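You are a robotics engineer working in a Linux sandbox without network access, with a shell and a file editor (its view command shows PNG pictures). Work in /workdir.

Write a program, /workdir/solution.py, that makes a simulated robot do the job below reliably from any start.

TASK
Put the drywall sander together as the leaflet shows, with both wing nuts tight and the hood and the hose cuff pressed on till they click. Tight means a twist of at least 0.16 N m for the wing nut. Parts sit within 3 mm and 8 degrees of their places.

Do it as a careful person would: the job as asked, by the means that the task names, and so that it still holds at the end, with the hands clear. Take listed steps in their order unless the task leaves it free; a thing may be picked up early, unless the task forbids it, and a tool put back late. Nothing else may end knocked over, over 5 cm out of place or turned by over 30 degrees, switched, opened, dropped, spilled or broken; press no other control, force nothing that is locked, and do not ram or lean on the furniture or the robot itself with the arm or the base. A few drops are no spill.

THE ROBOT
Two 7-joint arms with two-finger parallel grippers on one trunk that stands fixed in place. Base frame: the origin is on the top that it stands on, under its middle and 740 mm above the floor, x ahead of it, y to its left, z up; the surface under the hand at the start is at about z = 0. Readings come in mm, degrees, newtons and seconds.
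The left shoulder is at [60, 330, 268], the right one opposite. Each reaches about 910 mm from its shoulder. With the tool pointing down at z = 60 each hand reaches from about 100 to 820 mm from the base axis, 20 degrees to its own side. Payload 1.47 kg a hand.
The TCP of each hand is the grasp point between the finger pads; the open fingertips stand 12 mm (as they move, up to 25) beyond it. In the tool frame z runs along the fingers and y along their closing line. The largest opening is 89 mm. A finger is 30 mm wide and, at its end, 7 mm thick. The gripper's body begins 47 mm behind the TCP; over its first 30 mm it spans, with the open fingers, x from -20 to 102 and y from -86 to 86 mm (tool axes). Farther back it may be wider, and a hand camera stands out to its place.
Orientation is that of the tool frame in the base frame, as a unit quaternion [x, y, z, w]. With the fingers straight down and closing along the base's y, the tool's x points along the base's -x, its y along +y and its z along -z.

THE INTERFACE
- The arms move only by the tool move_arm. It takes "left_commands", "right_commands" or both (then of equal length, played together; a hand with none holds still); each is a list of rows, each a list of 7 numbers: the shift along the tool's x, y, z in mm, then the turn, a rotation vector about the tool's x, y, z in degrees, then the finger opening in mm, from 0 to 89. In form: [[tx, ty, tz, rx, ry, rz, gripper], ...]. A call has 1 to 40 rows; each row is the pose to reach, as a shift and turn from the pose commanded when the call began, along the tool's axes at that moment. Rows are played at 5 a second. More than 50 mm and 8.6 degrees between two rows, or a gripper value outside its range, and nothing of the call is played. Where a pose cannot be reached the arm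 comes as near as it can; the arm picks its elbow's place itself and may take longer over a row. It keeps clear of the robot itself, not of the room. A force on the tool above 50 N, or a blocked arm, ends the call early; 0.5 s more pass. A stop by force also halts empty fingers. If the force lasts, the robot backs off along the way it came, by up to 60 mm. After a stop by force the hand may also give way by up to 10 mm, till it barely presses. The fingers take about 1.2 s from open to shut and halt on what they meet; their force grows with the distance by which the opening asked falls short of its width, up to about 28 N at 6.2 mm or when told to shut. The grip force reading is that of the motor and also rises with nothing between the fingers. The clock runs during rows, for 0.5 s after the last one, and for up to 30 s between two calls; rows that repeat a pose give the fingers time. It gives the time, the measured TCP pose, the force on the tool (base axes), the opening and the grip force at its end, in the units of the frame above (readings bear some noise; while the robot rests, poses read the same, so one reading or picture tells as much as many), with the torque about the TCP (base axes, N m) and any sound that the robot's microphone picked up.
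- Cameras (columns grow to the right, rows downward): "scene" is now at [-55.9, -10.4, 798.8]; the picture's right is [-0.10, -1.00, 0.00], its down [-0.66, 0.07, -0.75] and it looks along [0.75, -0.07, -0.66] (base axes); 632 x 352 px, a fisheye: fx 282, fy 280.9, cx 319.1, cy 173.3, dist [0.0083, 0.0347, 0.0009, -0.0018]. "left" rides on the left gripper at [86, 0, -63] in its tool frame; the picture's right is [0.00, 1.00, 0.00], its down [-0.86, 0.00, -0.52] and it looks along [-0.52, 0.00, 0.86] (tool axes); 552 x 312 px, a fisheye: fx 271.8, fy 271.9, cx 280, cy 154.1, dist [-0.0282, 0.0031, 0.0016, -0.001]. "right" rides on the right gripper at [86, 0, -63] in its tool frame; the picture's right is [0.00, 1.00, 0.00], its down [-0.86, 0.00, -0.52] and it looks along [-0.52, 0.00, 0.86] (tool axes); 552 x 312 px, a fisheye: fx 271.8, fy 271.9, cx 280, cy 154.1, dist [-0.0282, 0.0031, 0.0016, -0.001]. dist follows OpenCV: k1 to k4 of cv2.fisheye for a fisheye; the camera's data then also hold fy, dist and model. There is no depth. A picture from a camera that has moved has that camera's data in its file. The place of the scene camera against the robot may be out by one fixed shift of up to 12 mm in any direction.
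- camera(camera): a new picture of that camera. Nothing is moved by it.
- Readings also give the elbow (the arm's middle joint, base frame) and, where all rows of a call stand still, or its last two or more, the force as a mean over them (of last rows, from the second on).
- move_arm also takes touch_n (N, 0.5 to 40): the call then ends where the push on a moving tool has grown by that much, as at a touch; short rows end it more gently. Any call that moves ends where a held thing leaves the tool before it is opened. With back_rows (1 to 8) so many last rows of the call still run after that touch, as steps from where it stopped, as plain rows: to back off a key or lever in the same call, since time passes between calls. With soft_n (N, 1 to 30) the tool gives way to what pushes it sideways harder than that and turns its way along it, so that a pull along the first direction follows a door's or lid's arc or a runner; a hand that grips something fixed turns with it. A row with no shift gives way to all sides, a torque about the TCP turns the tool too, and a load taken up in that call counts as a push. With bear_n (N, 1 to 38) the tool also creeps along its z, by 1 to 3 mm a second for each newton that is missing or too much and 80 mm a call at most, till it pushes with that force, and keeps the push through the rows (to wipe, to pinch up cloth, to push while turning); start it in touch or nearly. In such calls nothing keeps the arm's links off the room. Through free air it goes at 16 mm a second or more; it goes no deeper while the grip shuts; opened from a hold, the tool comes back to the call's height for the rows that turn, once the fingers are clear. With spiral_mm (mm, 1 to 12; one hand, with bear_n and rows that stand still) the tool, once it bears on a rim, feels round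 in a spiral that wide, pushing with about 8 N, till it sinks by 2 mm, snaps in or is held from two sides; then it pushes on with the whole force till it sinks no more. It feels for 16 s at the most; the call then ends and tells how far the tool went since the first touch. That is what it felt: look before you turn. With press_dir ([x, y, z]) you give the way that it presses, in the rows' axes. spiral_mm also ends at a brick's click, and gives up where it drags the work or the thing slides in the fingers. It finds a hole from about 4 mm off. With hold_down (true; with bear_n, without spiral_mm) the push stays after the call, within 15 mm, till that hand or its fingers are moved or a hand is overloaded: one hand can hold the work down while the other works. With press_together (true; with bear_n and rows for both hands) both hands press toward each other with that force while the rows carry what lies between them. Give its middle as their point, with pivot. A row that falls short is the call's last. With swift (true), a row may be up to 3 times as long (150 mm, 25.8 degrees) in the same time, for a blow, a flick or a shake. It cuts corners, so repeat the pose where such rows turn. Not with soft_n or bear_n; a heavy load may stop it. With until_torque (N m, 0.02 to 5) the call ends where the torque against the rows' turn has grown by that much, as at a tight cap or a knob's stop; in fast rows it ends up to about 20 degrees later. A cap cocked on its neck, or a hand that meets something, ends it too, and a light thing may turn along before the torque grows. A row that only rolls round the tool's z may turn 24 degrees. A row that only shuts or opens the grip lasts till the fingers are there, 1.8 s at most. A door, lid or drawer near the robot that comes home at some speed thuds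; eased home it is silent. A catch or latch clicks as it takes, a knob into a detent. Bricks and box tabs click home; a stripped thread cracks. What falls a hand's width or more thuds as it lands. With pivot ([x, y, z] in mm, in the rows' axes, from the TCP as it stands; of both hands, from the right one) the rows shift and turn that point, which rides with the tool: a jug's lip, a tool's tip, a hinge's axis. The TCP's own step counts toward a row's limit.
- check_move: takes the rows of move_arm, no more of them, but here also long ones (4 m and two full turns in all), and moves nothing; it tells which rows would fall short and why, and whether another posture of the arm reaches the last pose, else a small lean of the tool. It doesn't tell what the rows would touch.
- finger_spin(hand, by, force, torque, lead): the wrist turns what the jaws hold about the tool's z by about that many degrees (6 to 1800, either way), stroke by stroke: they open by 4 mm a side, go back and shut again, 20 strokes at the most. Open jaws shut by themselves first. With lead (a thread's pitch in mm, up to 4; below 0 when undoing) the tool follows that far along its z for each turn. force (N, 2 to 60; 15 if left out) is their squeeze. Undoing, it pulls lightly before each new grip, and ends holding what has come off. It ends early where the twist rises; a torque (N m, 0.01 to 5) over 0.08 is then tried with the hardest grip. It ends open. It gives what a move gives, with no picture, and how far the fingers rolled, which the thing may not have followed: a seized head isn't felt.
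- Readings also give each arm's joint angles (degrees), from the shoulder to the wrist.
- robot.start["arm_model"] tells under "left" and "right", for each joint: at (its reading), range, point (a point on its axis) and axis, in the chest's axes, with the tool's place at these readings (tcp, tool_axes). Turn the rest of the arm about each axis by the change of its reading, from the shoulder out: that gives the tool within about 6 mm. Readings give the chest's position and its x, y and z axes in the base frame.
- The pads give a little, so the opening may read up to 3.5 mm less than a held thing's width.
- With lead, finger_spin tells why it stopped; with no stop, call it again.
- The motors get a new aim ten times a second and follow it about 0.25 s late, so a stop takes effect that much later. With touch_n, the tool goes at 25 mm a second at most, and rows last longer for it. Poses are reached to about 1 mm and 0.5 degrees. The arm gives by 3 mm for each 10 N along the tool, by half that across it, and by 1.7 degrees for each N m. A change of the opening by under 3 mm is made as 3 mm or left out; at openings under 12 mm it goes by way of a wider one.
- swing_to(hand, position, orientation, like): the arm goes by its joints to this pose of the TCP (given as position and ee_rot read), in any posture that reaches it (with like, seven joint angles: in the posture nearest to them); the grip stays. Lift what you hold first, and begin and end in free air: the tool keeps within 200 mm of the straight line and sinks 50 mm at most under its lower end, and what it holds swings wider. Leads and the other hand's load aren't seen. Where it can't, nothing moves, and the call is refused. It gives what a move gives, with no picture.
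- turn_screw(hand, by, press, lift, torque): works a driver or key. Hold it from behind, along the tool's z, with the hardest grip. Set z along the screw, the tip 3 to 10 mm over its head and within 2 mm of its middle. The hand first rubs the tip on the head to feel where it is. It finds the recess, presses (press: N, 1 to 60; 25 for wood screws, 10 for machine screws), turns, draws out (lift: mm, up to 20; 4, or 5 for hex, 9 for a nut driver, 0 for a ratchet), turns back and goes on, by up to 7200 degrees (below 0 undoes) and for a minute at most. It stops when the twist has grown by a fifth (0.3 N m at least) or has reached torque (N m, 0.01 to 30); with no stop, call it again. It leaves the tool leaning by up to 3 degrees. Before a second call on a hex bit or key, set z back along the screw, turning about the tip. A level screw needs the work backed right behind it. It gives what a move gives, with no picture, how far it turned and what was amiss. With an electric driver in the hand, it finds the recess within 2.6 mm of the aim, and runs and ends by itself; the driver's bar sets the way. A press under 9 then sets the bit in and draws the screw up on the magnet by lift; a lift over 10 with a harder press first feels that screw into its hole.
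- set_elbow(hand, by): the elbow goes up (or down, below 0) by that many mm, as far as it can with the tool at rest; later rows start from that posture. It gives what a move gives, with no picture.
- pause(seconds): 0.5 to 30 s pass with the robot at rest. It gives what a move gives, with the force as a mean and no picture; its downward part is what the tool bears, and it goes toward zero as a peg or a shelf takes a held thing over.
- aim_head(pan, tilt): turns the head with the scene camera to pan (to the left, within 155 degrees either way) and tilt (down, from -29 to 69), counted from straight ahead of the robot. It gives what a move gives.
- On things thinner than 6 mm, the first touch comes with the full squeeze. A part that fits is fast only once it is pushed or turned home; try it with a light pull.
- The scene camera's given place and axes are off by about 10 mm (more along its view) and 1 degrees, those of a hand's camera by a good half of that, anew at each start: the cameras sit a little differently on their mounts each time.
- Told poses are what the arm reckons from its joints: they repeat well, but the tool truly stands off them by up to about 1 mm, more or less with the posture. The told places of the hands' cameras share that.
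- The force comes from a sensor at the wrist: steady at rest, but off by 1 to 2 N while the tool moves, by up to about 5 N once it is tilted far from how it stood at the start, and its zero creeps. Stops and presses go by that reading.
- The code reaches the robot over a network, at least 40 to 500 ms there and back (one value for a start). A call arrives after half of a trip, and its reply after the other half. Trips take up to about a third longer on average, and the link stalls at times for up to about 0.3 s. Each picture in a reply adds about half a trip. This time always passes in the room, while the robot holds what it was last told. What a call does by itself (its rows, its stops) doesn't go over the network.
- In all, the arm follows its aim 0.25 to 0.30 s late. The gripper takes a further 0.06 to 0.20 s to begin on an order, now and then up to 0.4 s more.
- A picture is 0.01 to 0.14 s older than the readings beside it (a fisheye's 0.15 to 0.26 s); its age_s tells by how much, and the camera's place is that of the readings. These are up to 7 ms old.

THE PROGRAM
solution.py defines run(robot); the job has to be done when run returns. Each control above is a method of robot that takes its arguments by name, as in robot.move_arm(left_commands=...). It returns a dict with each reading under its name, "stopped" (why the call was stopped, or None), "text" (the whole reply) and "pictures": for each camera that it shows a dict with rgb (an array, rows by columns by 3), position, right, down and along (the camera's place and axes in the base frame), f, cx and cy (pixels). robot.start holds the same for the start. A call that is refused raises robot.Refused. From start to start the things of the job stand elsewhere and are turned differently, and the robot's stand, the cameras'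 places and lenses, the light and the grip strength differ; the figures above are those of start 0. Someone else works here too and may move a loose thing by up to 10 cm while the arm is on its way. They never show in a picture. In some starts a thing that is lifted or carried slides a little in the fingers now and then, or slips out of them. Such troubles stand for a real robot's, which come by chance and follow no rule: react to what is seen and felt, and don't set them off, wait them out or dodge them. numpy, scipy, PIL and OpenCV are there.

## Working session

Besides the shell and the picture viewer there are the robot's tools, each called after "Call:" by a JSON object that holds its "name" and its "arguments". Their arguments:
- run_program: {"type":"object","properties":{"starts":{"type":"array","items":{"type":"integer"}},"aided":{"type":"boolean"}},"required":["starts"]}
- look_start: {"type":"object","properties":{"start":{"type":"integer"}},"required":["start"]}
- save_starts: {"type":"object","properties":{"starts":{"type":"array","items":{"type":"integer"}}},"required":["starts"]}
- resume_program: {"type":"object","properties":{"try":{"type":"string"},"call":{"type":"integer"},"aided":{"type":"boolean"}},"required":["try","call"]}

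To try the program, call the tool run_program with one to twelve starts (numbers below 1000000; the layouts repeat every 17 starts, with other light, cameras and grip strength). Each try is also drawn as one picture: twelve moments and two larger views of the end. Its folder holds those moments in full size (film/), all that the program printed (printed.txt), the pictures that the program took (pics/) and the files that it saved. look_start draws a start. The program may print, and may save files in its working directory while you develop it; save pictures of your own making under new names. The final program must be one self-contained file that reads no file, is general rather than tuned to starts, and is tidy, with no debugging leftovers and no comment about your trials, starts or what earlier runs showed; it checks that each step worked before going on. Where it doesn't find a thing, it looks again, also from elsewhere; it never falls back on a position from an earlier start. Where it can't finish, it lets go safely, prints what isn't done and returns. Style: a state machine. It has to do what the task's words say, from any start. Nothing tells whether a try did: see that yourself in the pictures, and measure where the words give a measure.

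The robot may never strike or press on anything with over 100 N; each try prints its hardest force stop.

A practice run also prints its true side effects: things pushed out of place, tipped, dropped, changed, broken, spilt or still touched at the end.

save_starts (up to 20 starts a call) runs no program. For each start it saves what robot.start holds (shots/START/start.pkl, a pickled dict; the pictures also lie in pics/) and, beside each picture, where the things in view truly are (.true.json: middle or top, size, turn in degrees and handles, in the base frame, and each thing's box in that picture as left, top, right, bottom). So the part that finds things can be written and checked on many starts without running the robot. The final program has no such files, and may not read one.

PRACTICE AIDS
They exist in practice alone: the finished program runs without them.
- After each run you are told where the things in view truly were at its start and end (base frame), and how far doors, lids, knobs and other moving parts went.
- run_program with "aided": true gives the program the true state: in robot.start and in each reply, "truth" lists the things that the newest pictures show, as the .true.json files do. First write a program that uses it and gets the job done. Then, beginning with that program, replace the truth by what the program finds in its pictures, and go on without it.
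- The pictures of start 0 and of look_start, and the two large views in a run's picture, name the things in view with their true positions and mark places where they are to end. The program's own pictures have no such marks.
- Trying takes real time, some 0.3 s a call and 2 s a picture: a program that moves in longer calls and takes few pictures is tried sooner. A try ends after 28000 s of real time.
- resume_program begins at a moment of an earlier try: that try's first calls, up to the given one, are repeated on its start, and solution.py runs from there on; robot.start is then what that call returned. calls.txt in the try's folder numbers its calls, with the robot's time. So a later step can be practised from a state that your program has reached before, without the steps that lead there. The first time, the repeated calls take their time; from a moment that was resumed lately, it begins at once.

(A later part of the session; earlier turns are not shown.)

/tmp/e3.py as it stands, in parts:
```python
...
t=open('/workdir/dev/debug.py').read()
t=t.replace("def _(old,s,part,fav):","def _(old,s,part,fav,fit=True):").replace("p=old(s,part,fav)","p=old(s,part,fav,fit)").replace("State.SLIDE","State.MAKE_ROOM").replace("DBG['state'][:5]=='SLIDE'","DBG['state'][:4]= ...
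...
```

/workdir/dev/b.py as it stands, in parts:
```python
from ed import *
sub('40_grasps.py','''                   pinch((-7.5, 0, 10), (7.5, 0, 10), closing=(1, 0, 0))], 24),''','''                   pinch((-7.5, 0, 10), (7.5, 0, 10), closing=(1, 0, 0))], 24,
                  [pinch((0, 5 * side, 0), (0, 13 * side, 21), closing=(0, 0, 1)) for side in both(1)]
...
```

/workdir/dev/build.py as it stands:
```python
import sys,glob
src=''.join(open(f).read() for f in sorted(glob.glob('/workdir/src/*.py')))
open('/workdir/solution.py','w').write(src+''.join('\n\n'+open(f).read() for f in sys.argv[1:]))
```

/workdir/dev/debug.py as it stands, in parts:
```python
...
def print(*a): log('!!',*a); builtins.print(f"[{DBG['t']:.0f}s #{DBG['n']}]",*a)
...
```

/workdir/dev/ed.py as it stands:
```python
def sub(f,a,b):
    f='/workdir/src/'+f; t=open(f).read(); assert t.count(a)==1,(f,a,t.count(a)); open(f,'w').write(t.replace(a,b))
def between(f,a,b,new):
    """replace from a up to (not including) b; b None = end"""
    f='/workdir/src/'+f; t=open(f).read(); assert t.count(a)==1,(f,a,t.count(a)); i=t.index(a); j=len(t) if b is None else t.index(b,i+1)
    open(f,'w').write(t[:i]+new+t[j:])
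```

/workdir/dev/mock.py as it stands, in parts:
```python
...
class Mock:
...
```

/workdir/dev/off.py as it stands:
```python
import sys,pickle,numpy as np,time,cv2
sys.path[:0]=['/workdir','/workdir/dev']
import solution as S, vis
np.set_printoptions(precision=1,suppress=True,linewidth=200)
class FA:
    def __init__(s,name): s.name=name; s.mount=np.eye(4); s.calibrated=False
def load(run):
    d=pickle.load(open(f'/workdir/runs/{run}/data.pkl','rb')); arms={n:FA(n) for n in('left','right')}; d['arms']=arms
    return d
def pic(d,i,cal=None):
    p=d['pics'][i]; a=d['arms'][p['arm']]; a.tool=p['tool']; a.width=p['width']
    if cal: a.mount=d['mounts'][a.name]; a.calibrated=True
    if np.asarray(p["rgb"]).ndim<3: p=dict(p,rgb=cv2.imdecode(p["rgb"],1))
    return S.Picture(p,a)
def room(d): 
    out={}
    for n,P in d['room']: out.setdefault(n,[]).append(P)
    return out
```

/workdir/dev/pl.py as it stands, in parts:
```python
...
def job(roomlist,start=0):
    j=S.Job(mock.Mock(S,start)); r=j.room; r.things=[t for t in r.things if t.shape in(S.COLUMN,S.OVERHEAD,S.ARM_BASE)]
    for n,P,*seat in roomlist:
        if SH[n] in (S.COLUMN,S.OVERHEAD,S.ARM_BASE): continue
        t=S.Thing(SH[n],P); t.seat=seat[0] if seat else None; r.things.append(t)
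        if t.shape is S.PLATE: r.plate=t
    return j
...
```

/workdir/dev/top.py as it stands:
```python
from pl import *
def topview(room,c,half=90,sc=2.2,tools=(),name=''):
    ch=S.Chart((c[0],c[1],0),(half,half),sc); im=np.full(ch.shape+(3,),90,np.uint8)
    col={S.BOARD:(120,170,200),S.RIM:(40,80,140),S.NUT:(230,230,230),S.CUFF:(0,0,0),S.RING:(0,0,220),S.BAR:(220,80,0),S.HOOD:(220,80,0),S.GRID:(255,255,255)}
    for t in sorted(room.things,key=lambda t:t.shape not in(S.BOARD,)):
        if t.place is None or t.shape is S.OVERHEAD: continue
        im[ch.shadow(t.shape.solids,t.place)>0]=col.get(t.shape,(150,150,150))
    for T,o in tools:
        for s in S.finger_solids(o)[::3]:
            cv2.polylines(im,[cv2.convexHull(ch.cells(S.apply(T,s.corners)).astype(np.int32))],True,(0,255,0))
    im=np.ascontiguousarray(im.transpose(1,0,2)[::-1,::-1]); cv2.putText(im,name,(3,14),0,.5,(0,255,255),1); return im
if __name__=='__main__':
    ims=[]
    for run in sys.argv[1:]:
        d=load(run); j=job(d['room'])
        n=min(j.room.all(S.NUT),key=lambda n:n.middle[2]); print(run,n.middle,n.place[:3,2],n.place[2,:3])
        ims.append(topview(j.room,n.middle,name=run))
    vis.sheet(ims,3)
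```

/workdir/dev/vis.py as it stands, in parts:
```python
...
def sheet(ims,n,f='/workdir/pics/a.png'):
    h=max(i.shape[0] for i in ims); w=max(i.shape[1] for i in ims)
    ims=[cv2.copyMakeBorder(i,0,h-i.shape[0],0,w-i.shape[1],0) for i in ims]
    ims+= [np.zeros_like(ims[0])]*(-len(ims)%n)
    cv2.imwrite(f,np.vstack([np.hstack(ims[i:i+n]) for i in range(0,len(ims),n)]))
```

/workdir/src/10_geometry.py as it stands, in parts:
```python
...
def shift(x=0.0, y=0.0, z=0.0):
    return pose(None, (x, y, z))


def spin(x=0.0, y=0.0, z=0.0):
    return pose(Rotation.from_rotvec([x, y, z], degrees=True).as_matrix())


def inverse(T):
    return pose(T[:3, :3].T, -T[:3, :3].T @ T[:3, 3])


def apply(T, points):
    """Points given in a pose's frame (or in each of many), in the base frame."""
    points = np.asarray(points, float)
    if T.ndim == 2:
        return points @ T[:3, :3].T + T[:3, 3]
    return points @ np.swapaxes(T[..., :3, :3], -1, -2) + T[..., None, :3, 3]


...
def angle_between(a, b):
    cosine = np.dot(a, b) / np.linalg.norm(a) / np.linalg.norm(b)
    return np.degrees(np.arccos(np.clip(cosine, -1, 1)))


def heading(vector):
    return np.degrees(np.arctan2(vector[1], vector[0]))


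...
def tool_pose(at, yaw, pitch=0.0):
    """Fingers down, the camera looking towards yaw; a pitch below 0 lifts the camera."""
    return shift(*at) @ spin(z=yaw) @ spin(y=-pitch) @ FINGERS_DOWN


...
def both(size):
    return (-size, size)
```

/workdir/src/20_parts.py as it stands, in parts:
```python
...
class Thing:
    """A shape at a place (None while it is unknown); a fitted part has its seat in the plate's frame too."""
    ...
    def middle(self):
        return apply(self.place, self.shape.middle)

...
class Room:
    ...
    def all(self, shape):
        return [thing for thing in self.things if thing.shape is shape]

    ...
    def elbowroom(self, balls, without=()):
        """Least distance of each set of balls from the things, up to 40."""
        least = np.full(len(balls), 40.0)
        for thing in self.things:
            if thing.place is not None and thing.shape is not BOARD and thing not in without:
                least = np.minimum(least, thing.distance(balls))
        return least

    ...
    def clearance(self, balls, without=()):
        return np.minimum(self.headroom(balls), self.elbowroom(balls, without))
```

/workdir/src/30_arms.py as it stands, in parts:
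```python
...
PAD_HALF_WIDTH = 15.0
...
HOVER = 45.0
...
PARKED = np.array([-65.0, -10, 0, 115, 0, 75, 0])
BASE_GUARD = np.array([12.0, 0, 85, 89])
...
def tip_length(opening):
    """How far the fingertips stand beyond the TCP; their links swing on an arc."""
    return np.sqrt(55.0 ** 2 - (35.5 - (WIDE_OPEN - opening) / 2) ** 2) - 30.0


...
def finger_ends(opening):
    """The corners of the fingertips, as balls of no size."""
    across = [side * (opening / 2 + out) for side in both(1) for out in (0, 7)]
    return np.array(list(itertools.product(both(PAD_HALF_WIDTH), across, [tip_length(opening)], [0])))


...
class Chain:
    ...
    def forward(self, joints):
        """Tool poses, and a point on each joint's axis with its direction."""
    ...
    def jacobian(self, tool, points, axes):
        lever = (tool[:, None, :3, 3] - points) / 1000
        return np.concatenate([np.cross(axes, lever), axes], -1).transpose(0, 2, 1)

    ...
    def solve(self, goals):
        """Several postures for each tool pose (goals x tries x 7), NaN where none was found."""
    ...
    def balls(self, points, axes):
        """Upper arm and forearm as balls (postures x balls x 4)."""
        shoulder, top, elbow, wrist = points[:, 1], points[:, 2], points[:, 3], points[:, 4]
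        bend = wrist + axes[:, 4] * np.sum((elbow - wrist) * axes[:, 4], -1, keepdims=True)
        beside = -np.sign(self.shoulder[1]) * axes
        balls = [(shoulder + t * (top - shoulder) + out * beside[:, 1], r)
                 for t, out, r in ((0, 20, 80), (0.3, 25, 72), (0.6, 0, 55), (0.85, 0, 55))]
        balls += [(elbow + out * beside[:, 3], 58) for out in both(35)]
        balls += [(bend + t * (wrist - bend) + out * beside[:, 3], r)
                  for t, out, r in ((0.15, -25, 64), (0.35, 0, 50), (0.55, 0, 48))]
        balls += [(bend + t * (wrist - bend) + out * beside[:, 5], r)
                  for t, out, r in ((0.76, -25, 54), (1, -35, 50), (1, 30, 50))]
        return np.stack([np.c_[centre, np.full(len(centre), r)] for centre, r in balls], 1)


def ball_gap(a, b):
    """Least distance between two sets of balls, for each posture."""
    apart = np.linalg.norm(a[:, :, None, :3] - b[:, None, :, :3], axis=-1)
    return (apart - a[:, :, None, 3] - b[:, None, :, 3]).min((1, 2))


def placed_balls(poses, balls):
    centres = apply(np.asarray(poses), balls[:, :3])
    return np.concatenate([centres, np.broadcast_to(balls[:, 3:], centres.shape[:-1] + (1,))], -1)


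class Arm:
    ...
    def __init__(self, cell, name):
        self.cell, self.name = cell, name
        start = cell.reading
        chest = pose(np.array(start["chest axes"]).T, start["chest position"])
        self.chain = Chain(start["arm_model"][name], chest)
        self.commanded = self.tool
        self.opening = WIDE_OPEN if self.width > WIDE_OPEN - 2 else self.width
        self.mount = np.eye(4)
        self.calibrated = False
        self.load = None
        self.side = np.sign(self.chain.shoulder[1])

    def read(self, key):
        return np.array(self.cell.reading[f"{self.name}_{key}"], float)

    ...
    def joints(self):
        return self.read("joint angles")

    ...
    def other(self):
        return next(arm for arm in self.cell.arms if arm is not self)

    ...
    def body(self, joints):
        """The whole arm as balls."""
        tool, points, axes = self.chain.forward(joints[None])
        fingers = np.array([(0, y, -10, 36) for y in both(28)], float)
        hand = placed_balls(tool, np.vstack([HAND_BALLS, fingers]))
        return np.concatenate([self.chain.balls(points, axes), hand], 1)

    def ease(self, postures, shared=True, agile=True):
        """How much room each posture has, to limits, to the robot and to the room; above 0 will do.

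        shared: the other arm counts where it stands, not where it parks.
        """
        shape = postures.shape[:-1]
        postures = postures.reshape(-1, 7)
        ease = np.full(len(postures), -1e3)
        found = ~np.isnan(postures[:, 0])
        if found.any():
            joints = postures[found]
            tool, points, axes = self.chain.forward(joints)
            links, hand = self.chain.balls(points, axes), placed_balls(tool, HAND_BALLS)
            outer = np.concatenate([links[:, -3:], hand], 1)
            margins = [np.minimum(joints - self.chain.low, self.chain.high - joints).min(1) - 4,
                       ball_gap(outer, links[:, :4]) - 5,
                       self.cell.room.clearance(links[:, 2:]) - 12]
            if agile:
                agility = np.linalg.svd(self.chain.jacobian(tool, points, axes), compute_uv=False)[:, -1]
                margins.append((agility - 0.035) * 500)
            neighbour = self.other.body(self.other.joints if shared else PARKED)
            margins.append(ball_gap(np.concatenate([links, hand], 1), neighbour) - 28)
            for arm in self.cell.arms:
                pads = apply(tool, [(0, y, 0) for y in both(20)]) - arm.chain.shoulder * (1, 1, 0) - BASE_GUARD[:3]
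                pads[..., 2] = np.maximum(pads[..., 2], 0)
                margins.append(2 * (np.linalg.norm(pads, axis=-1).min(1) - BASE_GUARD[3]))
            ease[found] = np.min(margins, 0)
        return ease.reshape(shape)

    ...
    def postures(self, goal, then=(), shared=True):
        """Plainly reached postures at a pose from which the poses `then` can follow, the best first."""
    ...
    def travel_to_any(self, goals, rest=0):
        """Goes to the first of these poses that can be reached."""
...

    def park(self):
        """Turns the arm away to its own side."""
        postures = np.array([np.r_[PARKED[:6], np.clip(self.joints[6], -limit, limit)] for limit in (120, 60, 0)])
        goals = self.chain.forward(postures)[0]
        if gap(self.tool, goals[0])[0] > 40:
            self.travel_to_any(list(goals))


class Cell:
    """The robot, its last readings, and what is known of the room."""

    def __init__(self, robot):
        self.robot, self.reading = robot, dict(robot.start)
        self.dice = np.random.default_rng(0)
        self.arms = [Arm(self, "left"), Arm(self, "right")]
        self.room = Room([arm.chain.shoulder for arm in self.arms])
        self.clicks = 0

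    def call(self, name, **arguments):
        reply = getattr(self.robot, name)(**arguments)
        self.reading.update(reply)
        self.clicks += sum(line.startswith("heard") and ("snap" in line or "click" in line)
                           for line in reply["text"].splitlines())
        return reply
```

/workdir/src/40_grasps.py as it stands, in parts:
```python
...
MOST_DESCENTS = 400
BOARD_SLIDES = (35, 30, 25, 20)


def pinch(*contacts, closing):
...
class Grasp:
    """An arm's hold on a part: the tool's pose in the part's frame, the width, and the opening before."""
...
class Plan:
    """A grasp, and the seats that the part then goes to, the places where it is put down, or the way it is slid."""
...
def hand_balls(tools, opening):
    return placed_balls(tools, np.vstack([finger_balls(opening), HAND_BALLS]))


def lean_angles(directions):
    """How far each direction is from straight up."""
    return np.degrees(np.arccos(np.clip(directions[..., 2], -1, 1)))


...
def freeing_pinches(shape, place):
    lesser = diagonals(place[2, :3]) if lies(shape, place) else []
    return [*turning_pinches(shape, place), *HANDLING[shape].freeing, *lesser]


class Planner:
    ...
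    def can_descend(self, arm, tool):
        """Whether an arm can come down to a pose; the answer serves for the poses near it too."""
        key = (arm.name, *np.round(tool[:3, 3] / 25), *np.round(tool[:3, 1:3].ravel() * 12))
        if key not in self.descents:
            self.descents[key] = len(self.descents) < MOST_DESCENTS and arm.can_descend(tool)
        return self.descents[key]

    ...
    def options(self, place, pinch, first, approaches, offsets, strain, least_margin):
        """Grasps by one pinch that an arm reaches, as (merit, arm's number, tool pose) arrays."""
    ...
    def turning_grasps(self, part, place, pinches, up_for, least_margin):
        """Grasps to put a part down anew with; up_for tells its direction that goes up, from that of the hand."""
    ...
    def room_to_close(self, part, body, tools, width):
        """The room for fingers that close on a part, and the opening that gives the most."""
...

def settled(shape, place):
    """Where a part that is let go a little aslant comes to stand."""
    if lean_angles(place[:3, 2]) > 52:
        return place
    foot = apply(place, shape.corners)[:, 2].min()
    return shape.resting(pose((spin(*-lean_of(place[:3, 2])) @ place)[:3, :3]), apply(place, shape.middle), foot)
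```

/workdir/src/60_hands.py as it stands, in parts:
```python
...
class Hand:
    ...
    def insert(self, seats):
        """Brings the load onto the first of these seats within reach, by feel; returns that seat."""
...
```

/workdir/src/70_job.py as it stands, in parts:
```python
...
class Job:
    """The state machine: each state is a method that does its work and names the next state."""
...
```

```bash
cd /workdir; export OMP_NUM_THREADS=1; cat > dev/t7.py <<'E'
from top import *
import itertools
run,n='044_start16',999
d=load(run); p=d['plans'][-1]; j=job(p['room']); P=j.planner
part=[t for t in j.room.things if t.shape.name==p['room'][p['part']][0] and t.place is not None and np.allclose(t.place,p['room'][p['part']][1])][0]
print(part.place.round(2).tolist())
P.favourite=j.cell.arms[1]; P.least_room=0.8
def strain(h): return np.array([S.angle_between(x,part.place[2,:3]) for x in h])
offs=list(itertools.product(range(-12,13,2),np.arange(2,13,1.5)))
for pin in S.freeing_pinches(part.shape,part.place):
    c=part.place[:3,:3]@pin[1]
    if abs(c[2])>0.45: continue
    m,a,T=P.options(part.place,pin,-part.place[2,:3],np.arange(-60,61,6),offs,strain,1.9)
    w=np.ptp(pin[0]@pin[1]); body=S.Thing(part.shape,part.place)
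    if len(T):
        room,op=P.room_to_close(part,body,part.place@T,w); ok=np.flatnonzero(room>0.8)
        desc=[j.cell.arms[a[i]].can_descend(part.place@T[i]) for i in ok[:30]]
    print('closing %.0f'%S.heading(c),'w %.0f'%w,len(T),*([room.max(),len(ok),sum(desc)] if len(T) else []))
vis.sheet([topview(j.room,part.middle,half=130,sc=3,name=run)],1)
E
python3 dev/t7.py
```

```text
[[0.1, -0.31, 0.95, 122.94], [-0.27, 0.91, 0.32, -270.93], [-0.96, -0.29, 0.01, 7.5], [0.0, 0.0, 0.0, 1.0]]
closing 19 w 21 0
closing 109 w 38 7 -6.267652584233009 0 0
closing 19 w 21 0
closing 19 w 21 0
closing 109 w 35 0
closing -26 w 31 148 4.314062020362407 55 0
closing 64 w 32 0
```

View /workdir/pics/a.png

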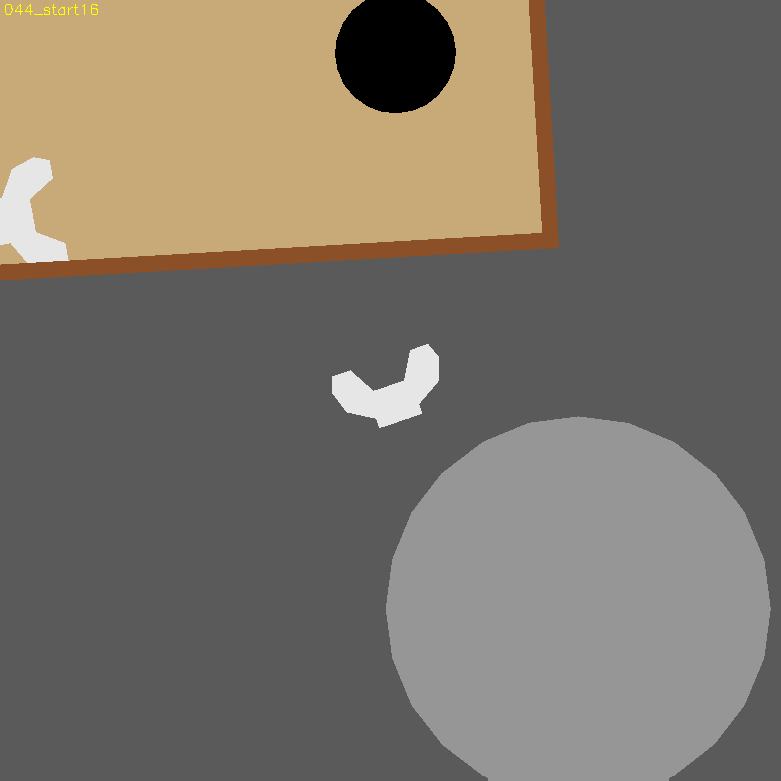

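```bash
cd /workdir; export OMP_NUM_THREADS=1; cat dev/x_keep.py; cat dev/keep4.py; cat >> dev/t7.py <<'E'
pin=S.freeing_pinches(part.shape,part.place)[5]
m,a,T=P.options(part.place,pin,-part.place[2,:3],np.arange(-60,61,6),offs,strain,1.9)
w=np.ptp(pin[0]@pin[1]); room,op=P.room_to_close(part,body,part.place@T,w); ok=np.flatnonzero(room>0.8)
def margins(s,joints):
    tool, points, axes = s.chain.forward(joints)
    links, hand = s.chain.balls(points, axes), S.placed_balls(tool, S.HAND_BALLS)
    outer = np.concatenate([links[:, -3:], hand], 1)
    M=[np.minimum(joints - s.chain.low, s.chain.high - joints).min(1) - 4, S.ball_gap(outer, links[:, :4]) - 5, s.cell.room.clearance(links[:, 2:]) - 12]
    M.append((np.linalg.svd(s.chain.jacobian(tool, points, axes), compute_uv=False)[:, -1]-0.035)*500)
    M.append(S.ball_gap(np.concatenate([links, hand], 1), s.other.body(S.PARKED)) - 28)
    arm=j.cell.arms[1]
    pads = S.apply(tool, [(0, y, 0) for y in S.both(20)]) - arm.chain.shoulder * (1, 1, 0) - S.BASE_GUARD[:3]
    pads[..., 2] = np.maximum(pads[..., 2], 0)
    M.append(2 * (np.linalg.norm(pads, axis=-1).min(1) - S.BASE_GUARD[3]))
    return np.array(M).T
for i in ok[::3]:
    arm=j.cell.arms[a[i]]; G=part.place@T[i]
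    out=[]
    for g in (G,S.shift(z=45)@G):
        J=arm.chain.solve(g[None])[0]; J=J[~np.isnan(J[:,0])]; M=margins(arm,J); k=M.min(1).argmax(); out.append(M[k].round())
    print(arm.name,G[:3,3],'lean %.0f'%S.lean_angles(-G[:3,2]),'room %.1f'%room[i],*out,arm.postures(S.shift(z=45)@G,[G],shared=False)[1].round(2).tolist())
E
python3 dev/t7.py | tail -20
```

```text
import pickle,re
def run(robot):
    c=Cell(robot); L,R=c.arms; rng=np.random.default_rng(1); out=[]
    L.draw_back(); R.draw_back(); L.park()
    sh=R.chain.shoulder*(1,1,0)
    def T(b,r,z,lb,lean,yaw): return shift(*(sh+r*spin(z=b)[:3,0]+z*UP))@spin(z=lb)@spin(y=lean)@spin(z=yaw)@FINGERS_DOWN
    def probe(arm,b,lb,lean,yaw,n):
        try: arm.travel_to_any([T(b,250,130,lb,lean,yaw)])
        except Setback as e: return
        for k in range(n):
            g=T(b+rng.uniform(-15,15),rng.uniform(40,110),rng.uniform(30,130),lb+rng.uniform(-35,35),rng.uniform(15,52),yaw+rng.uniform(-25,25))
            path=tool_line(arm.commanded,g,step=6)[:40]
            t=robot.check_move(**{arm.name+'_commands':arm.rows(path)})['text']
            out.append(dict(arm=arm.name,q=arm.joints,other=arm.other.joints,path=np.array(path),text=t,opening=arm.opening))
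    for o in (0,50):
        R.grip(o)
        for b in (-55,0,45):
            for yaw in range(0,360,45): probe(R,b,b,30,yaw,6)
    R.grip(89); R.park()
    for o in (0,50):
        L.grip(o)
        for b in (10,55):
            for yaw in range(0,360,45): probe(L,b,60,25,yaw,5)
    pickle.dump(dict(out=out,start={k:v for k,v in robot.start.items() if k!='pictures'}),open('keep.pkl','wb'))
    print(len(out)); print(out[0]['text'])
from pl import *
from scipy.optimize import differential_evolution as de
rows=pickle.load(open('/tmp/keep_rows.pkl','rb')); j=S.Job(mock.Mock(S,4)); L,R=j.cell.arms
rows=[r for r in rows if (r['bad'] or r['last'])]
out=[]
for r in rows:
    if r['arm']=='left' and 'other' in r['bad']:
        a=L.body(r['q'])[0]; b=R.body(r['other'])[0]
        D=np.linalg.norm(a[:,None,:3]-b[:,:3],axis=-1)-a[:,None,3]-b[:,3]; i,k=np.unravel_index(D.argmin(),D.shape); out.append((int(k),int(i),int(D.min())))
print(sorted(out))
sel=[]
for k,r in enumerate(rows):
    bad=r['bad'] or (rows[k+1]['bad'] if k+1<len(rows) else '')
    hand=S.placed_balls(r['T'][None],S.HAND_BALLS)[0]
    if 'body' in bad and (np.linalg.norm(hand[:,:2]-(60,-330),axis=1)-hand[:,3]).min()>70: sel.append(r)
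T=np.array([r['T'] for r in sel]); o=np.array([r['opening'] for r in sel]); bad=np.array([bool(r['bad']) for r in sel]); print(len(sel))
def dist(x):
    a,b,ko,hx,hy,R,z1,cx,cy,w=x
    d=[]
    for s in(-1,1):
      for sx in(-1,1):
        p=np.c_[sx*w+0*o,s*(ko*o/2+a),b+0*o]
        q=np.einsum('nij,nj->ni',T[:,:3,:3],p)+T[:,:3,3]
        d.append(np.linalg.norm(np.maximum(np.c_[np.abs(q[:,0]-60-cx)-hx,np.abs(q[:,1]+330-cy)-hy,q[:,2]-z1],0),axis=1)-R)
    return np.min(d,0)
def cost(x): d=dist(x); return np.log1p(np.exp(np.where(bad,d,-d)/1.0)).mean()
r=de(cost,[(0,50),(-30,30),(0,1),(0,80),(0,80),(10,120),(0,160),(-40,30),(-10,10),(0,20)],seed=0,maxiter=200,tol=1e-3)
print(r.x,r.fun); d=dist(r.x); print(np.percentile(d[bad],[5,50,90,97,100]),np.percentile(d[~bad],[0,3,10,50,95]))
[[0.1, -0.31, 0.95, 122.94], [-0.27, 0.91, 0.32, -270.93], [-0.96, -0.29, 0.01, 7.5], [0.0, 0.0, 0.0, 1.0]]
closing 19 w 21 0
closing 109 w 38 7 -6.267652584233009 0 0
closing 19 w 21 0
closing 19 w 21 0
closing 109 w 35 0
closing -26 w 31 148 4.314062020362407 55 0
closing 64 w 32 0
```

```bash
cd /workdir; export OMP_NUM_THREADS=1; python3 dev/t7.py 2>&1| tail -22 | cut -c1-200
```

```text
[[0.1, -0.31, 0.95, 122.94], [-0.27, 0.91, 0.32, -270.93], [-0.96, -0.29, 0.01, 7.5], [0.0, 0.0, 0.0, 1.0]]
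closing 19 w 21 0
closing 109 w 38 7 -6.267652584233009 0 0
closing 19 w 21 0
closing 19 w 21 0
closing 109 w 35 0
closing -26 w 31 148 4.314062020362407 55 0
closing 64 w 32 0
```

```bash
cd /workdir; export OMP_NUM_THREADS=1; sed -i 's/part.place)\[5\]/part.place)[6]/' dev/t7.py; python3 dev/t7.py 2>&1| tail -19 | cut -c1-200
```

```text
left [ 139.1 -262.1   29.1] lean 30 room 2.0 [ 20. 206.  28.  64.  32.   4.] [ 26. 202.  28.  55.   1.   4.] []
left [ 138.  -264.4   29.1] lean 30 room 2.0 [ 51. 232.   0.  30.  30.  -1.] [ 47. 232.   3.  33.  -1.  -1.] []
left [ 137.2 -265.9   29.5] lean 30 room 3.1 [ 22. 206.  28.  64.  29.  -4.] [ 56. 199.  28.  50.  -3.  -4.] []
left [ 136.5 -267.5   30.5] lean 30 room 4.3 [ 64. 200.  12.  46.  18.  -8.] [ 24. 204.  28.  55.  -5.  -8.] []
left [ 138.7 -262.9   28.9] lean 24 room 2.0 [ 14. 209.  28.  66.  22.   3.] [ 27. 205.  28.  60. -11.   3.] []
left [ 137.1 -266.2   29.1] lean 24 room 1.8 [ 54. 202.  11.  57.  18.  -5.] [ 14. 209.  28.  59. -13.  -5.] []
left [ 136.  -268.4   28.9] lean 24 room 3.1 [ 13. 210.  28.  66.  18. -10.] [ 13. 210.  28.  60. -15. -10.] []
left [ 135.2 -270.    29.3] lean 24 room 1.5 [  9. 212.  28.  67.  16. -13.] [ 41. 204.  28.  62. -17. -13.] []
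left [ 137.9 -264.6   28.3] lean 18 room 1.8 [ 33. 207.  28.  66.   2.  -1.] [ 35. 207.  13.  68. -21.  -1.] []
left [ 136.8 -266.7   28.3] lean 18 room 2.1 [ 33. 208.  28.  66.  -1.  -6.] [  0. 216.  28.  61. -23.  -6.] []
left [ 135.8 -268.9   28.3] lean 18 room 1.9 [ -1. 217.  28.  66.  -3. -11.] [  6. 214.  28.  62. -24. -11.] []
left [ 135.  -270.6   28.3] lean 18 room 2.3 [ 45. 206. -11.  66.  -5. -14.] [ 30. 208.  25.  67. -25. -14.] []
left [ 134.1 -272.3   28.3] lean 18 room 0.8 [  2. 216.  28.  66.  -6. -18.] [ 34. 208.  10.  67. -27. -18.] []
left [ 140.7 -258.9   28.4] lean 54 room 2.7 [ 49. 176.  28.  79.  32.  11.] [ 45. 220.  28.  36.  -3.  11.] []
left [ 141.2 -257.9   26.9] lean 54 room 2.5 [ 44. 220.  28.  39.  34.  14.] [ 34. 167.  28.  31.  -1.  14.] []
left [ 141.7 -256.8   26.9] lean 54 room 2.1 [ 44. 220.  28.  39.  34.  16.] [ 18. 193.  28.  62.  -0.  16.] []
left [ 139.3 -261.8   28.6] lean 48 room 3.0 [ 49. 223.  28.  30.  22.   5.] [ 29. 195.  28.  48. -13.   5.] []
left [ 140.3 -259.6   28.1] lean 48 room 2.7 [ 18. 197.  28.  45.  24.  10.] [ 51. 223.  28.  27. -11.  10.] []
left [ 140.9 -258.4   27.9] lean 48 room 2.4 [ 51. 222.  28.  28.  25.  13.] [ 32. 194.   1.  70. -10.  13.] []
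```

```bash
cd /workdir; export OMP_NUM_THREADS=1; ls /tmp/keep_rows.pkl; cat > dev/t8.py <<'E'
from pl import *
rows=pickle.load(open('/tmp/keep_rows.pkl','rb')); j=S.Job(mock.Mock(S,4)); L,R=j.cell.arms
out=[];good=[]
for r in rows:
    if r['arm']=='left' and ('other' in r['bad'] or not r['bad']):
        a=L.body(r['q'])[0]; b=R.body(r['other'])[0]
        D=np.linalg.norm(a[:,None,:3]-b[:,:3],axis=-1)-a[:,None,3]-b[:,3]; i,k=np.unravel_index(D.argmin(),D.shape); (out if r['bad'] else good).append((int(k),int(i),int(D.min())))
print(sorted(out))
g={}
for k,i,d in good: g[k,i]=min(g.get((k,i),999),d)
print(sorted((k,v) for k,v in g.items() if v<40)); print(rows[-1]['other'])
E
python3 dev/t8.py; cat >> dev/t7.py <<'E'
for i in ok[::6]:
    arm=j.cell.arms[a[i]]; G=S.shift(z=45)@part.place@T[i]
    J=arm.chain.solve(G[None])[0]; J=J[~np.isnan(J[:,0])]; M=margins(arm,J); q=J[M.min(1).argmax()]
    A=arm.body(q)[0]; o=[]
    for j1 in (-65,-100,-130,-30):
        B=arm.other.body(np.r_[j1,S.PARKED[1:]])[0]
        D=np.linalg.norm(A[:,None,:3]-B[:,:3],axis=-1)-A[:,None,3]-B[:,3]; u,k=np.unravel_index(D.argmin(),D.shape); o.append((int(k),int(u),int(D.min())))
    print(G[:3,0].round(1),o)
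E
python3 dev/t7.py | tail -10
```

```text
/tmp/keep_rows.pkl
[(0, 11, 10), (0, 11, 13), (0, 11, 15), (0, 11, 17), (0, 11, 20), (0, 11, 29), (0, 13, 13), (0, 13, 15), (0, 13, 16), (0, 13, 27), (0, 17, 5), (0, 17, 11), (0, 17, 13), (0, 17, 18), (0, 17, 20), (0, 17, 21), (0, 17, 24), (0, 17, 28), (0, 19, 3), (0, 21, 18), (0, 21, 24), (0, 21, 25), (0, 21, 36), (0, 26, 13), (0, 26, 30), (0, 26, 34), (0, 27, -10), (0, 27, 0), (0, 27, 6), (0, 27, 9), (0, 27, 11), (0, 27, 12), (0, 27, 14), (0, 27, 15), (0, 28, 11), (0, 28, 28), (0, 28, 30), (0, 28, 30), (0, 28, 31), (0, 29, -7), (0, 29, -6), (0, 29, -6), (0, 29, -4), (0, 29, 2), (0, 29, 4), (0, 29, 8), (0, 29, 18), (0, 29, 30), (0, 29, 32), (0, 32, 16), (0, 32, 17), (0, 32, 21), (0, 32, 26), (0, 33, 9), (0, 33, 11), (0, 33, 14), (0, 33, 17), (0, 34, 12), (0, 34, 18), (0, 34, 19), (0, 35, 9), (0, 35, 9), (0, 35, 11), (0, 35, 12), (0, 35, 13), (0, 35, 14), (0, 35, 15), (0, 35, 18), (0, 35, 21), (1, 11, 26)]
[((0, 11), -7), ((0, 13), 17), ((0, 17), 11), ((0, 19), 9), ((0, 21), 24), ((0, 23), 25), ((0, 26), 18), ((0, 27), -6), ((0, 28), -1), ((0, 29), -4), ((0, 32), 19), ((0, 33), -1), ((0, 34), 16), ((0, 35), 11), ((0, 37), 24), ((1, 11), 27)]
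[ -37.8  -11.2  -24.5  115.1   -5.    75.  -115.7]
[ 0.4  0.8 -0.5] [(0, 33, 28), (0, 33, 36), (0, 33, 44), (0, 33, 27)]
[ 0.4  0.8 -0.5] [(0, 33, 25), (0, 33, 32), (0, 33, 40), (0, 33, 23)]
[ 0.4  0.8 -0.4] [(0, 33, 17), (0, 33, 24), (0, 33, 32), (0, 33, 16)]
[ 0.4  0.8 -0.4] [(0, 33, 12), (0, 33, 19), (0, 33, 27), (0, 33, 11)]
[ 0.4  0.9 -0.3] [(0, 33, 7), (0, 33, 13), (0, 33, 21), (0, 33, 6)]
[ 0.4  0.9 -0.3] [(0, 33, 3), (0, 33, 10), (0, 33, 17), (0, 33, 3)]
[ 0.4  0.9 -0.3] [(0, 33, 1), (0, 33, 7), (0, 33, 14), (0, 33, 0)]
[-0.3 -0.5  0.8] [(0, 28, 26), (0, 28, 33), (0, 28, 41), (0, 28, 26)]
[-0.3 -0.6  0.7] [(0, 28, 15), (0, 28, 21), (0, 28, 28), (0, 29, 15)]
[-0.3 -0.6  0.7] [(0, 28, 18), (0, 28, 24), (0, 28, 31), (0, 28, 18)]
```

```bash
cd /workdir; export OMP_NUM_THREADS=1; cat > dev/keep5.py <<'E'
from pl import *
from scipy.optimize import differential_evolution as de
rows=pickle.load(open('/tmp/keep_rows.pkl','rb')); j=S.Job(mock.Mock(S,4)); L,R=j.cell.arms
print({tuple(np.round(r['other'][:3])) for r in rows if r['arm']=='left'})
sel=[]
for k,r in enumerate(rows):
    if r['arm']=='left' and ('other' in r['bad'] or not r['bad']):
        a=L.body(r['q'])[0]; b=R.body(r['other'])[0]
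        D=np.linalg.norm(a[:,None,:3]-b[:,:3],axis=-1)-a[:,None,3]-b[:,3]
        if D.min()<45: sel.append((a,r))
print(len(sel),sum(bool(r['bad']) for a,r in sel))
q=sel[0][1]['other']; tool,pts,ax=R.chain.forward(q[None]); sh=pts[0,1]; y=ax[0,1]; z=(pts[0,2]-sh); z-=y*(y@z); z/=np.linalg.norm(z); F=np.array([np.cross(y,z),y,z]); print(sh,F.round(2).tolist())
A=np.array([a for a,r in sel]); bad=np.array([bool(r['bad']) for a,r in sel]); C=(A[...,:3]-sh)@F.T; rad=A[...,3]
w=np.where(bad,5.,1.)
groups=np.zeros(38,int); groups[:12]=0; groups[12:18]=1; groups[18:26]=2; groups[26:32]=3; groups[32:36]=4; groups[36:]=1
def dist(x,n=2):
    d=np.min([np.linalg.norm(C-x[4*i:4*i+3],axis=-1)-x[4*i+3] for i in range(n)],0)
    return (d-rad-np.r_[0,x[4*n:]][groups]).min(1)
for n in(1,2,3):
  for free in (0.01,20):
    def cost(x): d=dist(x,n); return (w*np.log1p(np.exp(np.clip(np.where(bad,d,-d)/2.0,-50,50)))).mean()
    r=de(cost,[(-90,90),(-90,90),(-120,60),(40,130)]*n+[(-free,free)]*4,seed=0,maxiter=120,tol=1e-2,popsize=8)
    d=dist(r.x,n); print(n,r.x,round(r.fun,3),np.percentile(d[bad],[5,50,90,97,100]),np.percentile(d[~bad],[0,1,3,10]),flush=True)
E
time python3 dev/keep5.py
```

```text
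{(np.float64(-38.0), np.float64(-11.0), np.float64(-24.0))}
960 70
[  60.  -330.1  268. ] [[0.77, -0.6, 0.19], [0.61, 0.79, -0.0], [-0.15, 0.12, 0.98]]
1 [  0.6  84.3 -17.6  45.8  -0.    0.    0.   -0. ] 0.539 [-11.8  -3.2   3.2  10.5  15.1] [-28.7  -8.9  -4.7   0.3]
1 [-1.2 78.3 -4.2 42.3  0.8 16.8 16.9 10.4] 0.421 [-11.5  -4.3   2.    9.5  13.4] [-25.7  -7.6  -3.5   1. ]
2 [ -1.9  -2.2 -29.9  74.4   0.6  90.  -17.2  41.7  -0.    0.    0.   -0. ] 0.447 [-10.8  -3.9   2.2   6.7  12.1] [-29.5  -8.5  -4.9   0.6]
2 [  0.3  83.9  -6.1  40.  -16.4 -10.6 -71.4  50.9  -3.3  13.7  13.9   7.8] 0.359 [-11.4  -4.6   1.3   5.7  11.9] [-27.9  -6.1  -3.1   1.3]
3 [ -0.3   0.4 -31.9  70.9 -22.3 -56.3  21.8  99.6   0.6  90.  -17.2  41.7  -0.    0.    0.   -0. ] 0.447 [-10.8  -3.9   2.2   6.7  12.1] [-29.5  -8.5  -4.9   0.6]
3 [  0.3  83.9  -6.3  40.   -0.4 -34.4  35.1  67.6 -23.7 -52.8 -62.1  93.3  -1.9  13.6  13.8   7.7] 0.358 [-11.4  -4.6   1.3   5.7  12. ] [-27.9  -6.1  -3.1   1.3]
real	2m21.630s
user	2m19.739s
sys	0m0.068s
```

```bash
cd /workdir; export OMP_NUM_THREADS=1; python3 - <<'E'
import sys; sys.path.insert(0,'dev')
from ed import *
f='30_arms.py'
sub(f,'''        balls = [(shoulder + t * (top - shoulder) + out * beside[:, 1], r)
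                 for t, out, r in ((0, 20, 80), (0.3, 25, 72), (0.6, 0, 55), (0.85, 0, 55))]
''','''        balls = [(shoulder + t * (top - shoulder) + out * beside[:, 1], r)
                 for t, out, r in ((-0.05, 85, 42), (-0.1, 0, 70), (0.3, 25, 72), (0.6, 0, 55), (0.85, 0, 55))]
''')
sub(f,"ball_gap(outer, links[:, :4]) - 5","ball_gap(outer, links[:, :5]) - 5")
sub(f,"clearance(links[:, 2:]) - 12","clearance(links[:, 3:]) - 12")
sub(f,"neighbour) - 28)","neighbour) - 10)")
E
python3 dev/build.py; cat > dev/t8.py <<'E'
from pl import *
rows=pickle.load(open('/tmp/keep_rows.pkl','rb')); j=S.Job(mock.Mock(S,4)); L,R=j.cell.arms
out=[];good=[]
for r in rows:
    if r['arm']=='left' and ('other' in r['bad'] or not r['bad']):
        a=L.body(r['q'])[0]; b=R.body(r['other'])[0]
        D=np.linalg.norm(a[:,None,:3]-b[:,:3],axis=-1)-a[:,None,3]-b[:,3]; i,k=np.unravel_index(D.argmin(),D.shape); (out if r['bad'] else good).append((int(k),int(i),int(D.min())))
print(np.percentile([o[2] for o in out],[0,10,50,90,100]),{o[0] for o in out},np.percentile([o[2] for o in good],[0,1,3,10]))
print(R.body(S.PARKED)[0][:4],L.body(S.PARKED)[0][:4])
E
python3 dev/t8.py; cat > dev/hard3.py <<'E'
from top import *
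import itertools
def count(j,part):
    P=j.planner; P.favourite=j.cell.arms[1]; P.least_room=1.5; P.descents={}; now=part.place[2,:3]
    gs=list(itertools.islice(P.turning_grasps(part,part.place,S.freeing_pinches(part.shape,part.place),lambda h:now,1.9),200))
    c={}
    for g in gs: c[g.arm.name[0]+'%.0f'%g.width]=c.get(g.arm.name[0]+'%.0f'%g.width,0)+1
    return c
for a in sys.argv[1:]:
    run,n=a.split(':'); d=load(run); p=min(d['plans'],key=lambda p:abs(p['n']-int(n))); j=job(p['room'])
    part=min((x for x in j.room.all(S.NUT) if x.place is not None),key=lambda n:n.middle[2]); print(a,part.middle,'bearing %.0f'%S.heading(part.middle-(60,-330,0)))
    for q in ((-65,-10,0),(-38,-11,-24),(-100,-10,35),(0,-10,-62)):
        S.PARKED[:3]=q; print('   ',q,count(j,part),flush=True)
E
python3 dev/hard3.py 044_start16:999 044_start2:85 044_start3:85 044_start10:85; grep -h "slid\|measured" runs/044_start{2,3,10}/log.txt | cut -c1-120 | head -20
```

```text
[-8.  -5.1  0.   6.1 16. ] {0, 1} [-26.   0.   5.  13.]
[[ 138.1 -296.5  253.6   42. ]
 [  62.1 -334.7  239.1   70. ]
 [  76.2 -305.7  354.6   72. ]
 [  47.1 -302.5  441.1   55. ]] [[138.3 296.2 253.6  42. ]
 [ 62.4 334.5 239.1  70. ]
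 [ 76.4 305.5 354.6  72. ]
 [ 47.3 302.3 441.1  55. ]]
044_start16:999 [ 132.9 -267.5    7.6] bearing 41
    (-65, -10, 0) {}
    (-38, -11, -24) {}
    (-100, -10, 35) {'l31': 8}
    (0, -10, -62) {'l31': 7}
044_start2:85 [ 177.1 -320.5    8.1] bearing 5
    (-65, -10, 0) {}
    (-38, -11, -24) {}
    (-100, -10, 35) {}
    (0, -10, -62) {}
044_start3:85 [ 120.6 -210.7    7.9] bearing 63
    (-65, -10, 0) {}
    (-38, -11, -24) {}
    (-100, -10, 35) {}
    (0, -10, -62) {}
044_start10:85 [ 165.1 -132.5    7.5] bearing 62
    (-65, -10, 0) {'l21': 84, 'l32': 88, 'r21': 11, 'r32': 12, 'l35': 4, 'l38': 1}
    (-38, -11, -24) {'l21': 55, 'l32': 101, 'r21': 18, 'r32': 14, 'l35': 9, 'l38': 3}
    (-100, -10, 35) {'l21': 84, 'l32': 88, 'r21': 11, 'r32': 12, 'l35': 4, 'l38': 1}
    (0, -10, -62) {'l21': 55, 'l32': 101, 'r21': 18, 'r32': 14, 'l35': 9, 'l38': 3}
[124s c15 #86] measured r wing nut [ 177.1 -320.5    8.1] yaw 70.6 tilt 86 err [ 0.1 -0.5  0.1] true yaw -118.0 tilt 83 
[143s c16 #94]   slid [39.9  2.4  0. ]
[222s c29 #140] measured r wing nut [ 178.1 -320.2    7.5] yaw 91.7 tilt 93 err [ 0.1 -1.2  0.5] true yaw -100.0 tilt 90
[243s c31 #148] !!    STOP stopped in row 1 (right hand): the held thing left the tool; the commanded pose is now the me
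[270s c34 #164] measured r wing nut [ 266.2 -331.6   16.5] yaw 9.1 tilt 0 err [ 0.2 -0.6 -0.5] true yaw -170.0 tilt 0 ma
[288s c36 #175] measured l wing nut [ 265.  -329.9   16.5] yaw 9.3 tilt 0 err [-1.   1.1 -0.5] true yaw -170.0 tilt 0 ma
[299s c39 #182] measured l wing nut [ 249.8 -281.2   13.5] yaw -68.9 tilt 91 err [-0.2  0.8  0.5] true yaw 110.0 tilt 90
[341s c43 #205] measured l wing nut [ 288.  -271.8   13.6] yaw -91.0 tilt 93 err [0.  1.2 0.6] true yaw 80.0 tilt 90 mat
[379s c46 #226] measured l wing nut [ 293.8 -271.2   13.5] yaw -145.8 tilt 94 err [-0.2  0.8  0.5] true yaw 50.0 tilt 90
[417s c49 #247] measured l wing nut [ 295.2 -271.2   13.6] yaw -127.4 tilt 91 err [0.2 0.8 0.6] true yaw 51.0 tilt 90 ma
[456s c51 #268] measured l wing nut [ 293.6 -274.    16.5] yaw -104.8 tilt 0 err [-0.4  1.  -0.5] true yaw 76.0 tilt 0 m
[466s c51 #271] !! cpu 51 swings 9 slid
[108s c18 #75] measured r wing nut [ 120.6 -210.7    7.9] yaw 41.5 tilt 87 err [-0.4  0.3 -0.1] true yaw -145.0 tilt 85 
[151s c21 #96]   slid [40.  2.  0.]
[231s c36 #149] measured r wing nut [ 121.3 -210.6    7.5] yaw 56.7 tilt 93 err [-0.7  0.4  0.5] true yaw -131.0 tilt 90
[287s c43 #178] measured l wing nut [ 230.6 -122.3   13.4] yaw 117.3 tilt 91 err [-0.4 -0.3  0.4] true yaw -58.0 tilt 90
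[330s c47 #206] measured l wing nut [234.2 -78.1  16.5] yaw -59.3 tilt 0 err [-0.8 -0.1 -0.5] true yaw 121.0 tilt 0 matc
[349s c50 #216] measured r wing nut [ 375.6 -220.3   13.5] yaw 46.0 tilt 92 err [-1.4  0.7  0.5] true yaw -141.0 tilt 90
[383s c53 #237] measured r wing nut [ 243.8 -148.7   13.5] yaw -127.8 tilt 90 err [-0.2  1.3  0.5] true yaw 50.0 tilt 90
[411s c57 #251] measured l wing nut [ 243.4 -149.2   13.7] yaw -128.8 tilt 90 err [-0.6  0.8  0.7] true yaw 50.0 tilt 90
```

```bash
cd /workdir; export OMP_NUM_THREADS=1; cat src/10_geometry.py | sed -n 1,140p
```

```text
"""Assembles the drywall sander as its leaflet shows.

Order of work: clamp bars, wing nuts, dust grid, hood, suction ring, hose cuff.
Parts are found by fitting their outlines to the hand cameras' pictures, stood
upright where they lie on their side, and fitted by feel. Lengths are in mm,
angles in degrees, and a pose is a 4 x 4 matrix in the base frame.
"""
import collections
import contextlib
import enum
import itertools

import cv2
import numpy as np
from scipy.optimize import least_squares, minimize
from scipy.spatial.transform import Rotation

UP = np.array([0.0, 0.0, 1.0])


class Setback(Exception):
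    """A step did not work out; the state machine looks again and retries."""


class Blocked(Setback):
    """An arm found no way to a pose."""


# ---------------------------------------------------------------- geometry

def pose(turn=None, at=(0, 0, 0)):
    out = np.eye(4)
    if turn is not None:
        out[:3, :3] = turn
    out[:3, 3] = at
    return out


def shift(x=0.0, y=0.0, z=0.0):
    return pose(None, (x, y, z))


def spin(x=0.0, y=0.0, z=0.0):
    return pose(Rotation.from_rotvec([x, y, z], degrees=True).as_matrix())


def inverse(T):
    return pose(T[:3, :3].T, -T[:3, :3].T @ T[:3, 3])


def apply(T, points):
    """Points given in a pose's frame (or in each of many), in the base frame."""
    points = np.asarray(points, float)
    if T.ndim == 2:
        return points @ T[:3, :3].T + T[:3, 3]
    return points @ np.swapaxes(T[..., :3, :3], -1, -2) + T[..., None, :3, 3]


def turn_vector(T):
    return Rotation.from_matrix(T[..., :3, :3]).as_rotvec(degrees=True)


def gap(A, B):
    """Distance and angle between two poses."""
    step = inverse(A) @ B
    return np.linalg.norm(step[:3, 3]), np.linalg.norm(turn_vector(step))


def angle_between(a, b):
    cosine = np.dot(a, b) / np.linalg.norm(a) / np.linalg.norm(b)
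    return np.degrees(np.arccos(np.clip(cosine, -1, 1)))


def heading(vector):
    return np.degrees(np.arctan2(vector[1], vector[0]))


def wrap(angle, period=360.0):
    return (angle + period / 2) % period - period / 2


def lean_of(axis):
    """The turn vector that takes the vertical to this axis."""
    across = np.cross(UP, axis)
    size = np.linalg.norm(across)
    return across / size * angle_between(UP, axis) if size > 1e-9 else np.zeros(3)


def about(point, turn):
    return shift(*point) @ turn @ shift(*-np.asarray(point, float))


FINGERS_DOWN = spin(y=180)


def tool_pose(at, yaw, pitch=0.0):
    """Fingers down, the camera looking towards yaw; a pitch below 0 lifts the camera."""
    return shift(*at) @ spin(z=yaw) @ spin(y=-pitch) @ FINGERS_DOWN


def tool_angles(T):
    """A tool's orientation as its lean off the vertical and the yaw that is left."""
    lean = lean_of(-T[:3, 2])
    return lean, heading(-(spin(*-lean) @ T)[:3, 0])


def tool_line(A, B, extra_yaw=0.0, step=40.0, turn=8.0):
    """Evenly spaced tool poses from A (left out) to B."""
    (lean_a, yaw_a), (lean_b, yaw_b) = tool_angles(A), tool_angles(B)
    yaw = wrap(yaw_b - yaw_a) + extra_yaw
    sweep = np.hypot(yaw, np.linalg.norm(lean_b - lean_a))
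    count = int(np.ceil(max(np.linalg.norm(B[:3, 3] - A[:3, 3]) / step, sweep / turn, 1)))
    while True:
        part = np.linspace(0, 1, count + 1)[:, None]
        turns = (Rotation.from_rotvec(lean_a + part * (lean_b - lean_a), degrees=True)
                 * Rotation.from_rotvec((yaw_a + part * yaw) * UP, degrees=True))
        if np.degrees((turns[:-1].inv() * turns[1:]).magnitude().max()) <= turn + 0.01:
            break
        count += 1
    line = np.tile(np.eye(4), (count + 1, 1, 1))
    line[:, :3, :3] = turns.as_matrix() @ FINGERS_DOWN[:3, :3]
    line[:, :3, 3] = A[:3, 3] + part * (B[:3, 3] - A[:3, 3])
    return list(line[1:])


def raised(T, height):
    return shift(z=max(height - T[2, 3], 0)) @ T


def polyline(start, corners):
    return [T for A, B in zip([start, *corners], corners) if not np.allclose(A, B) for T in tool_line(A, B)]


class Solid:
    """A convex piece: its corners, and the box or upright cylinder round them, with its edges rounded off."""

    def __init__(self, corners, cylinder=False, rounding=0.0):
        self.corners = np.array(corners, float)
        low, high = self.corners.min(0), self.corners.max(0)
        self.middle, self.half = (low + high) / 2, (high - low) / 2
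```

```bash
cd /workdir; export OMP_NUM_THREADS=1; python3 - <<'E'
import sys; sys.path.insert(0,'dev')
from ed import *
f='30_arms.py'
sub(f,"self.other.body(self.other.joints if shared else PARKED)","self.other.body(self.other.joints if shared or self.other.is_parked() else PARKED)")
between(f,"    def park(self):","class Cell:",'''    def parking_poses(self):
        rolls = np.clip(self.joints[6], (-120, -60, 0), (120, 60, 0))
        return list(self.chain.forward(np.array([np.r_[PARKED[:6], roll] for roll in rolls]))[0])

    def is_parked(self):
        return np.linalg.norm(self.read("position") - self.parking_place) < 40

    def park(self):
        """Turns the arm away to its own side."""
        if not self.is_parked():
            rolls = np.clip(self.joints[6], (-120, -60, 0), (120, 60, 0))
            self.travel_to_any(list(self.chain.forward(np.array([np.r_[PARKED[:6], roll] for roll in rolls]))[0]))


''')
between(f,"    def parking_poses(self):","    def is_parked(self):","")
sub(f,"        self.side = np.sign(self.chain.shoulder[1])\n","        self.side = np.sign(self.chain.shoulder[1])\n        self.parking_place = self.chain.forward(PARKED[None])[0][0, :3, 3]\n")
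f='40_grasps.py'
sub(f,'''BOARD_SLIDES = (35, 30, 25, 20)
''','''BOARD_SLIDES = (35, 30, 25, 20)
NUDGE = 55.0
''')
sub(f,'''

def settled(shape, place):''','''
    def nudging(self, part):
        """The plan that pushes a part along the ground to where it has more room, with the back of the shut fingers."""
        ground, balls, courses = self.room.ground(part.middle), placed_balls(part.place, part.shape.balls), []
        for bearing in range(0, 360, 10):
            way = NUDGE * spin(z=bearing)[:3, 0]
            room = self.room.elbowroom(placed_balls([shift(*way * k / 6) for k in range(7)], balls), [part])
            if room.min() > min(room[0] - 0.5, 3) and room[-1] > room[0] + 8 and abs((part.middle + way)[1]) < 450:
                courses.append((room[-1], bearing, way))
        for _, bearing, way in sorted(courses, reverse=True):
            behind = (apply(part.place, part.shape.corners) - part.middle) @ -way / NUDGE
            start = shift(*part.middle[:2], ground) @ spin(z=bearing) @ shift(-behind.max() - 12, 0, 1.5)
            for lean, side, flip, arm in itertools.product((15, 30, 45), both(1), both(1), self.arms):
                tool = start @ spin(x=side * lean) @ tool_pose((0, PAD_HALF_WIDTH * side, tip_length(0)), 90 * flip)
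                end = shift(*way + way * 5 / NUDGE) @ tool
                if (self.room.elbowroom(hand_balls([tool, end], 0), [part]).min() > 3
                        and arm.postures(shift(z=HOVER) @ tool, [tool, end], shared=False)[1].max(initial=0) > 0.15):
                    return Plan(Grasp(arm, inverse(part.place) @ tool, 0, 0), slide=(end - tool)[:3, 3])
        return None


def settled(shape, place):''')
E
python3 dev/build.py; cat > dev/t9.py <<'E'
from top import *
ims=[]
for a in sys.argv[1:]:
    run,n=a.split(':'); d=load(run); p=min(d['plans'],key=lambda p:abs(p['n']-int(n))); j=job(p['room'])
    part=min((x for x in j.room.all(S.NUT) if x.place is not None),key=lambda n:n.middle[2]); print(a,part.middle,'bearing %.0f'%S.heading(part.middle-(60,-330,0)))
    t=time.process_time(); m=j.planner.nudging(part); t=time.process_time()-t
    if not m: print('none',t); continue
    T=part.place@m.grasp.tool; print(m.grasp.arm.name,m.slide,T[:3,3],T[:3,2],S.apply(T,S.finger_ends(0)[:,:3]),t)
    ims.append(topview(j.room,part.middle,half=100,sc=2,name=a,tools=[(T,0),(S.shift(*m.slide)@T,0)]))
vis.sheet(ims,3)
E
python3 dev/t9.py 044_start16:999 044_start2:140 044_start3:149 044_start7:136
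```

```text
044_start16:999 [ 132.9 -267.5    7.6] bearing 41
none 0.21095090899999996
044_start2:140 [ 178.1 -320.2    7.5] bearing 5
none 0.21771002000000006
044_start3:149 [ 121.3 -210.6    7.5] bearing 63
none 0.05211144000000001
044_start7:136 [ 130.2 -470.6    7.9] bearing -63
right [-52.  30.   0.] [ 153.2 -491.5   29.3] [ 0.4  0.6 -0.7] [[ 167.1 -467.5   22.7]
 [ 173.1 -471.    22.7]
 [ 167.1 -467.5   22.7]
 [ 161.  -464.    22.7]
 [ 156.4 -485.8    1.5]
 [ 162.5 -489.3    1.5]
 [ 156.4 -485.8    1.5]
 [ 150.4 -482.3    1.5]] 0.26765539000000005
```

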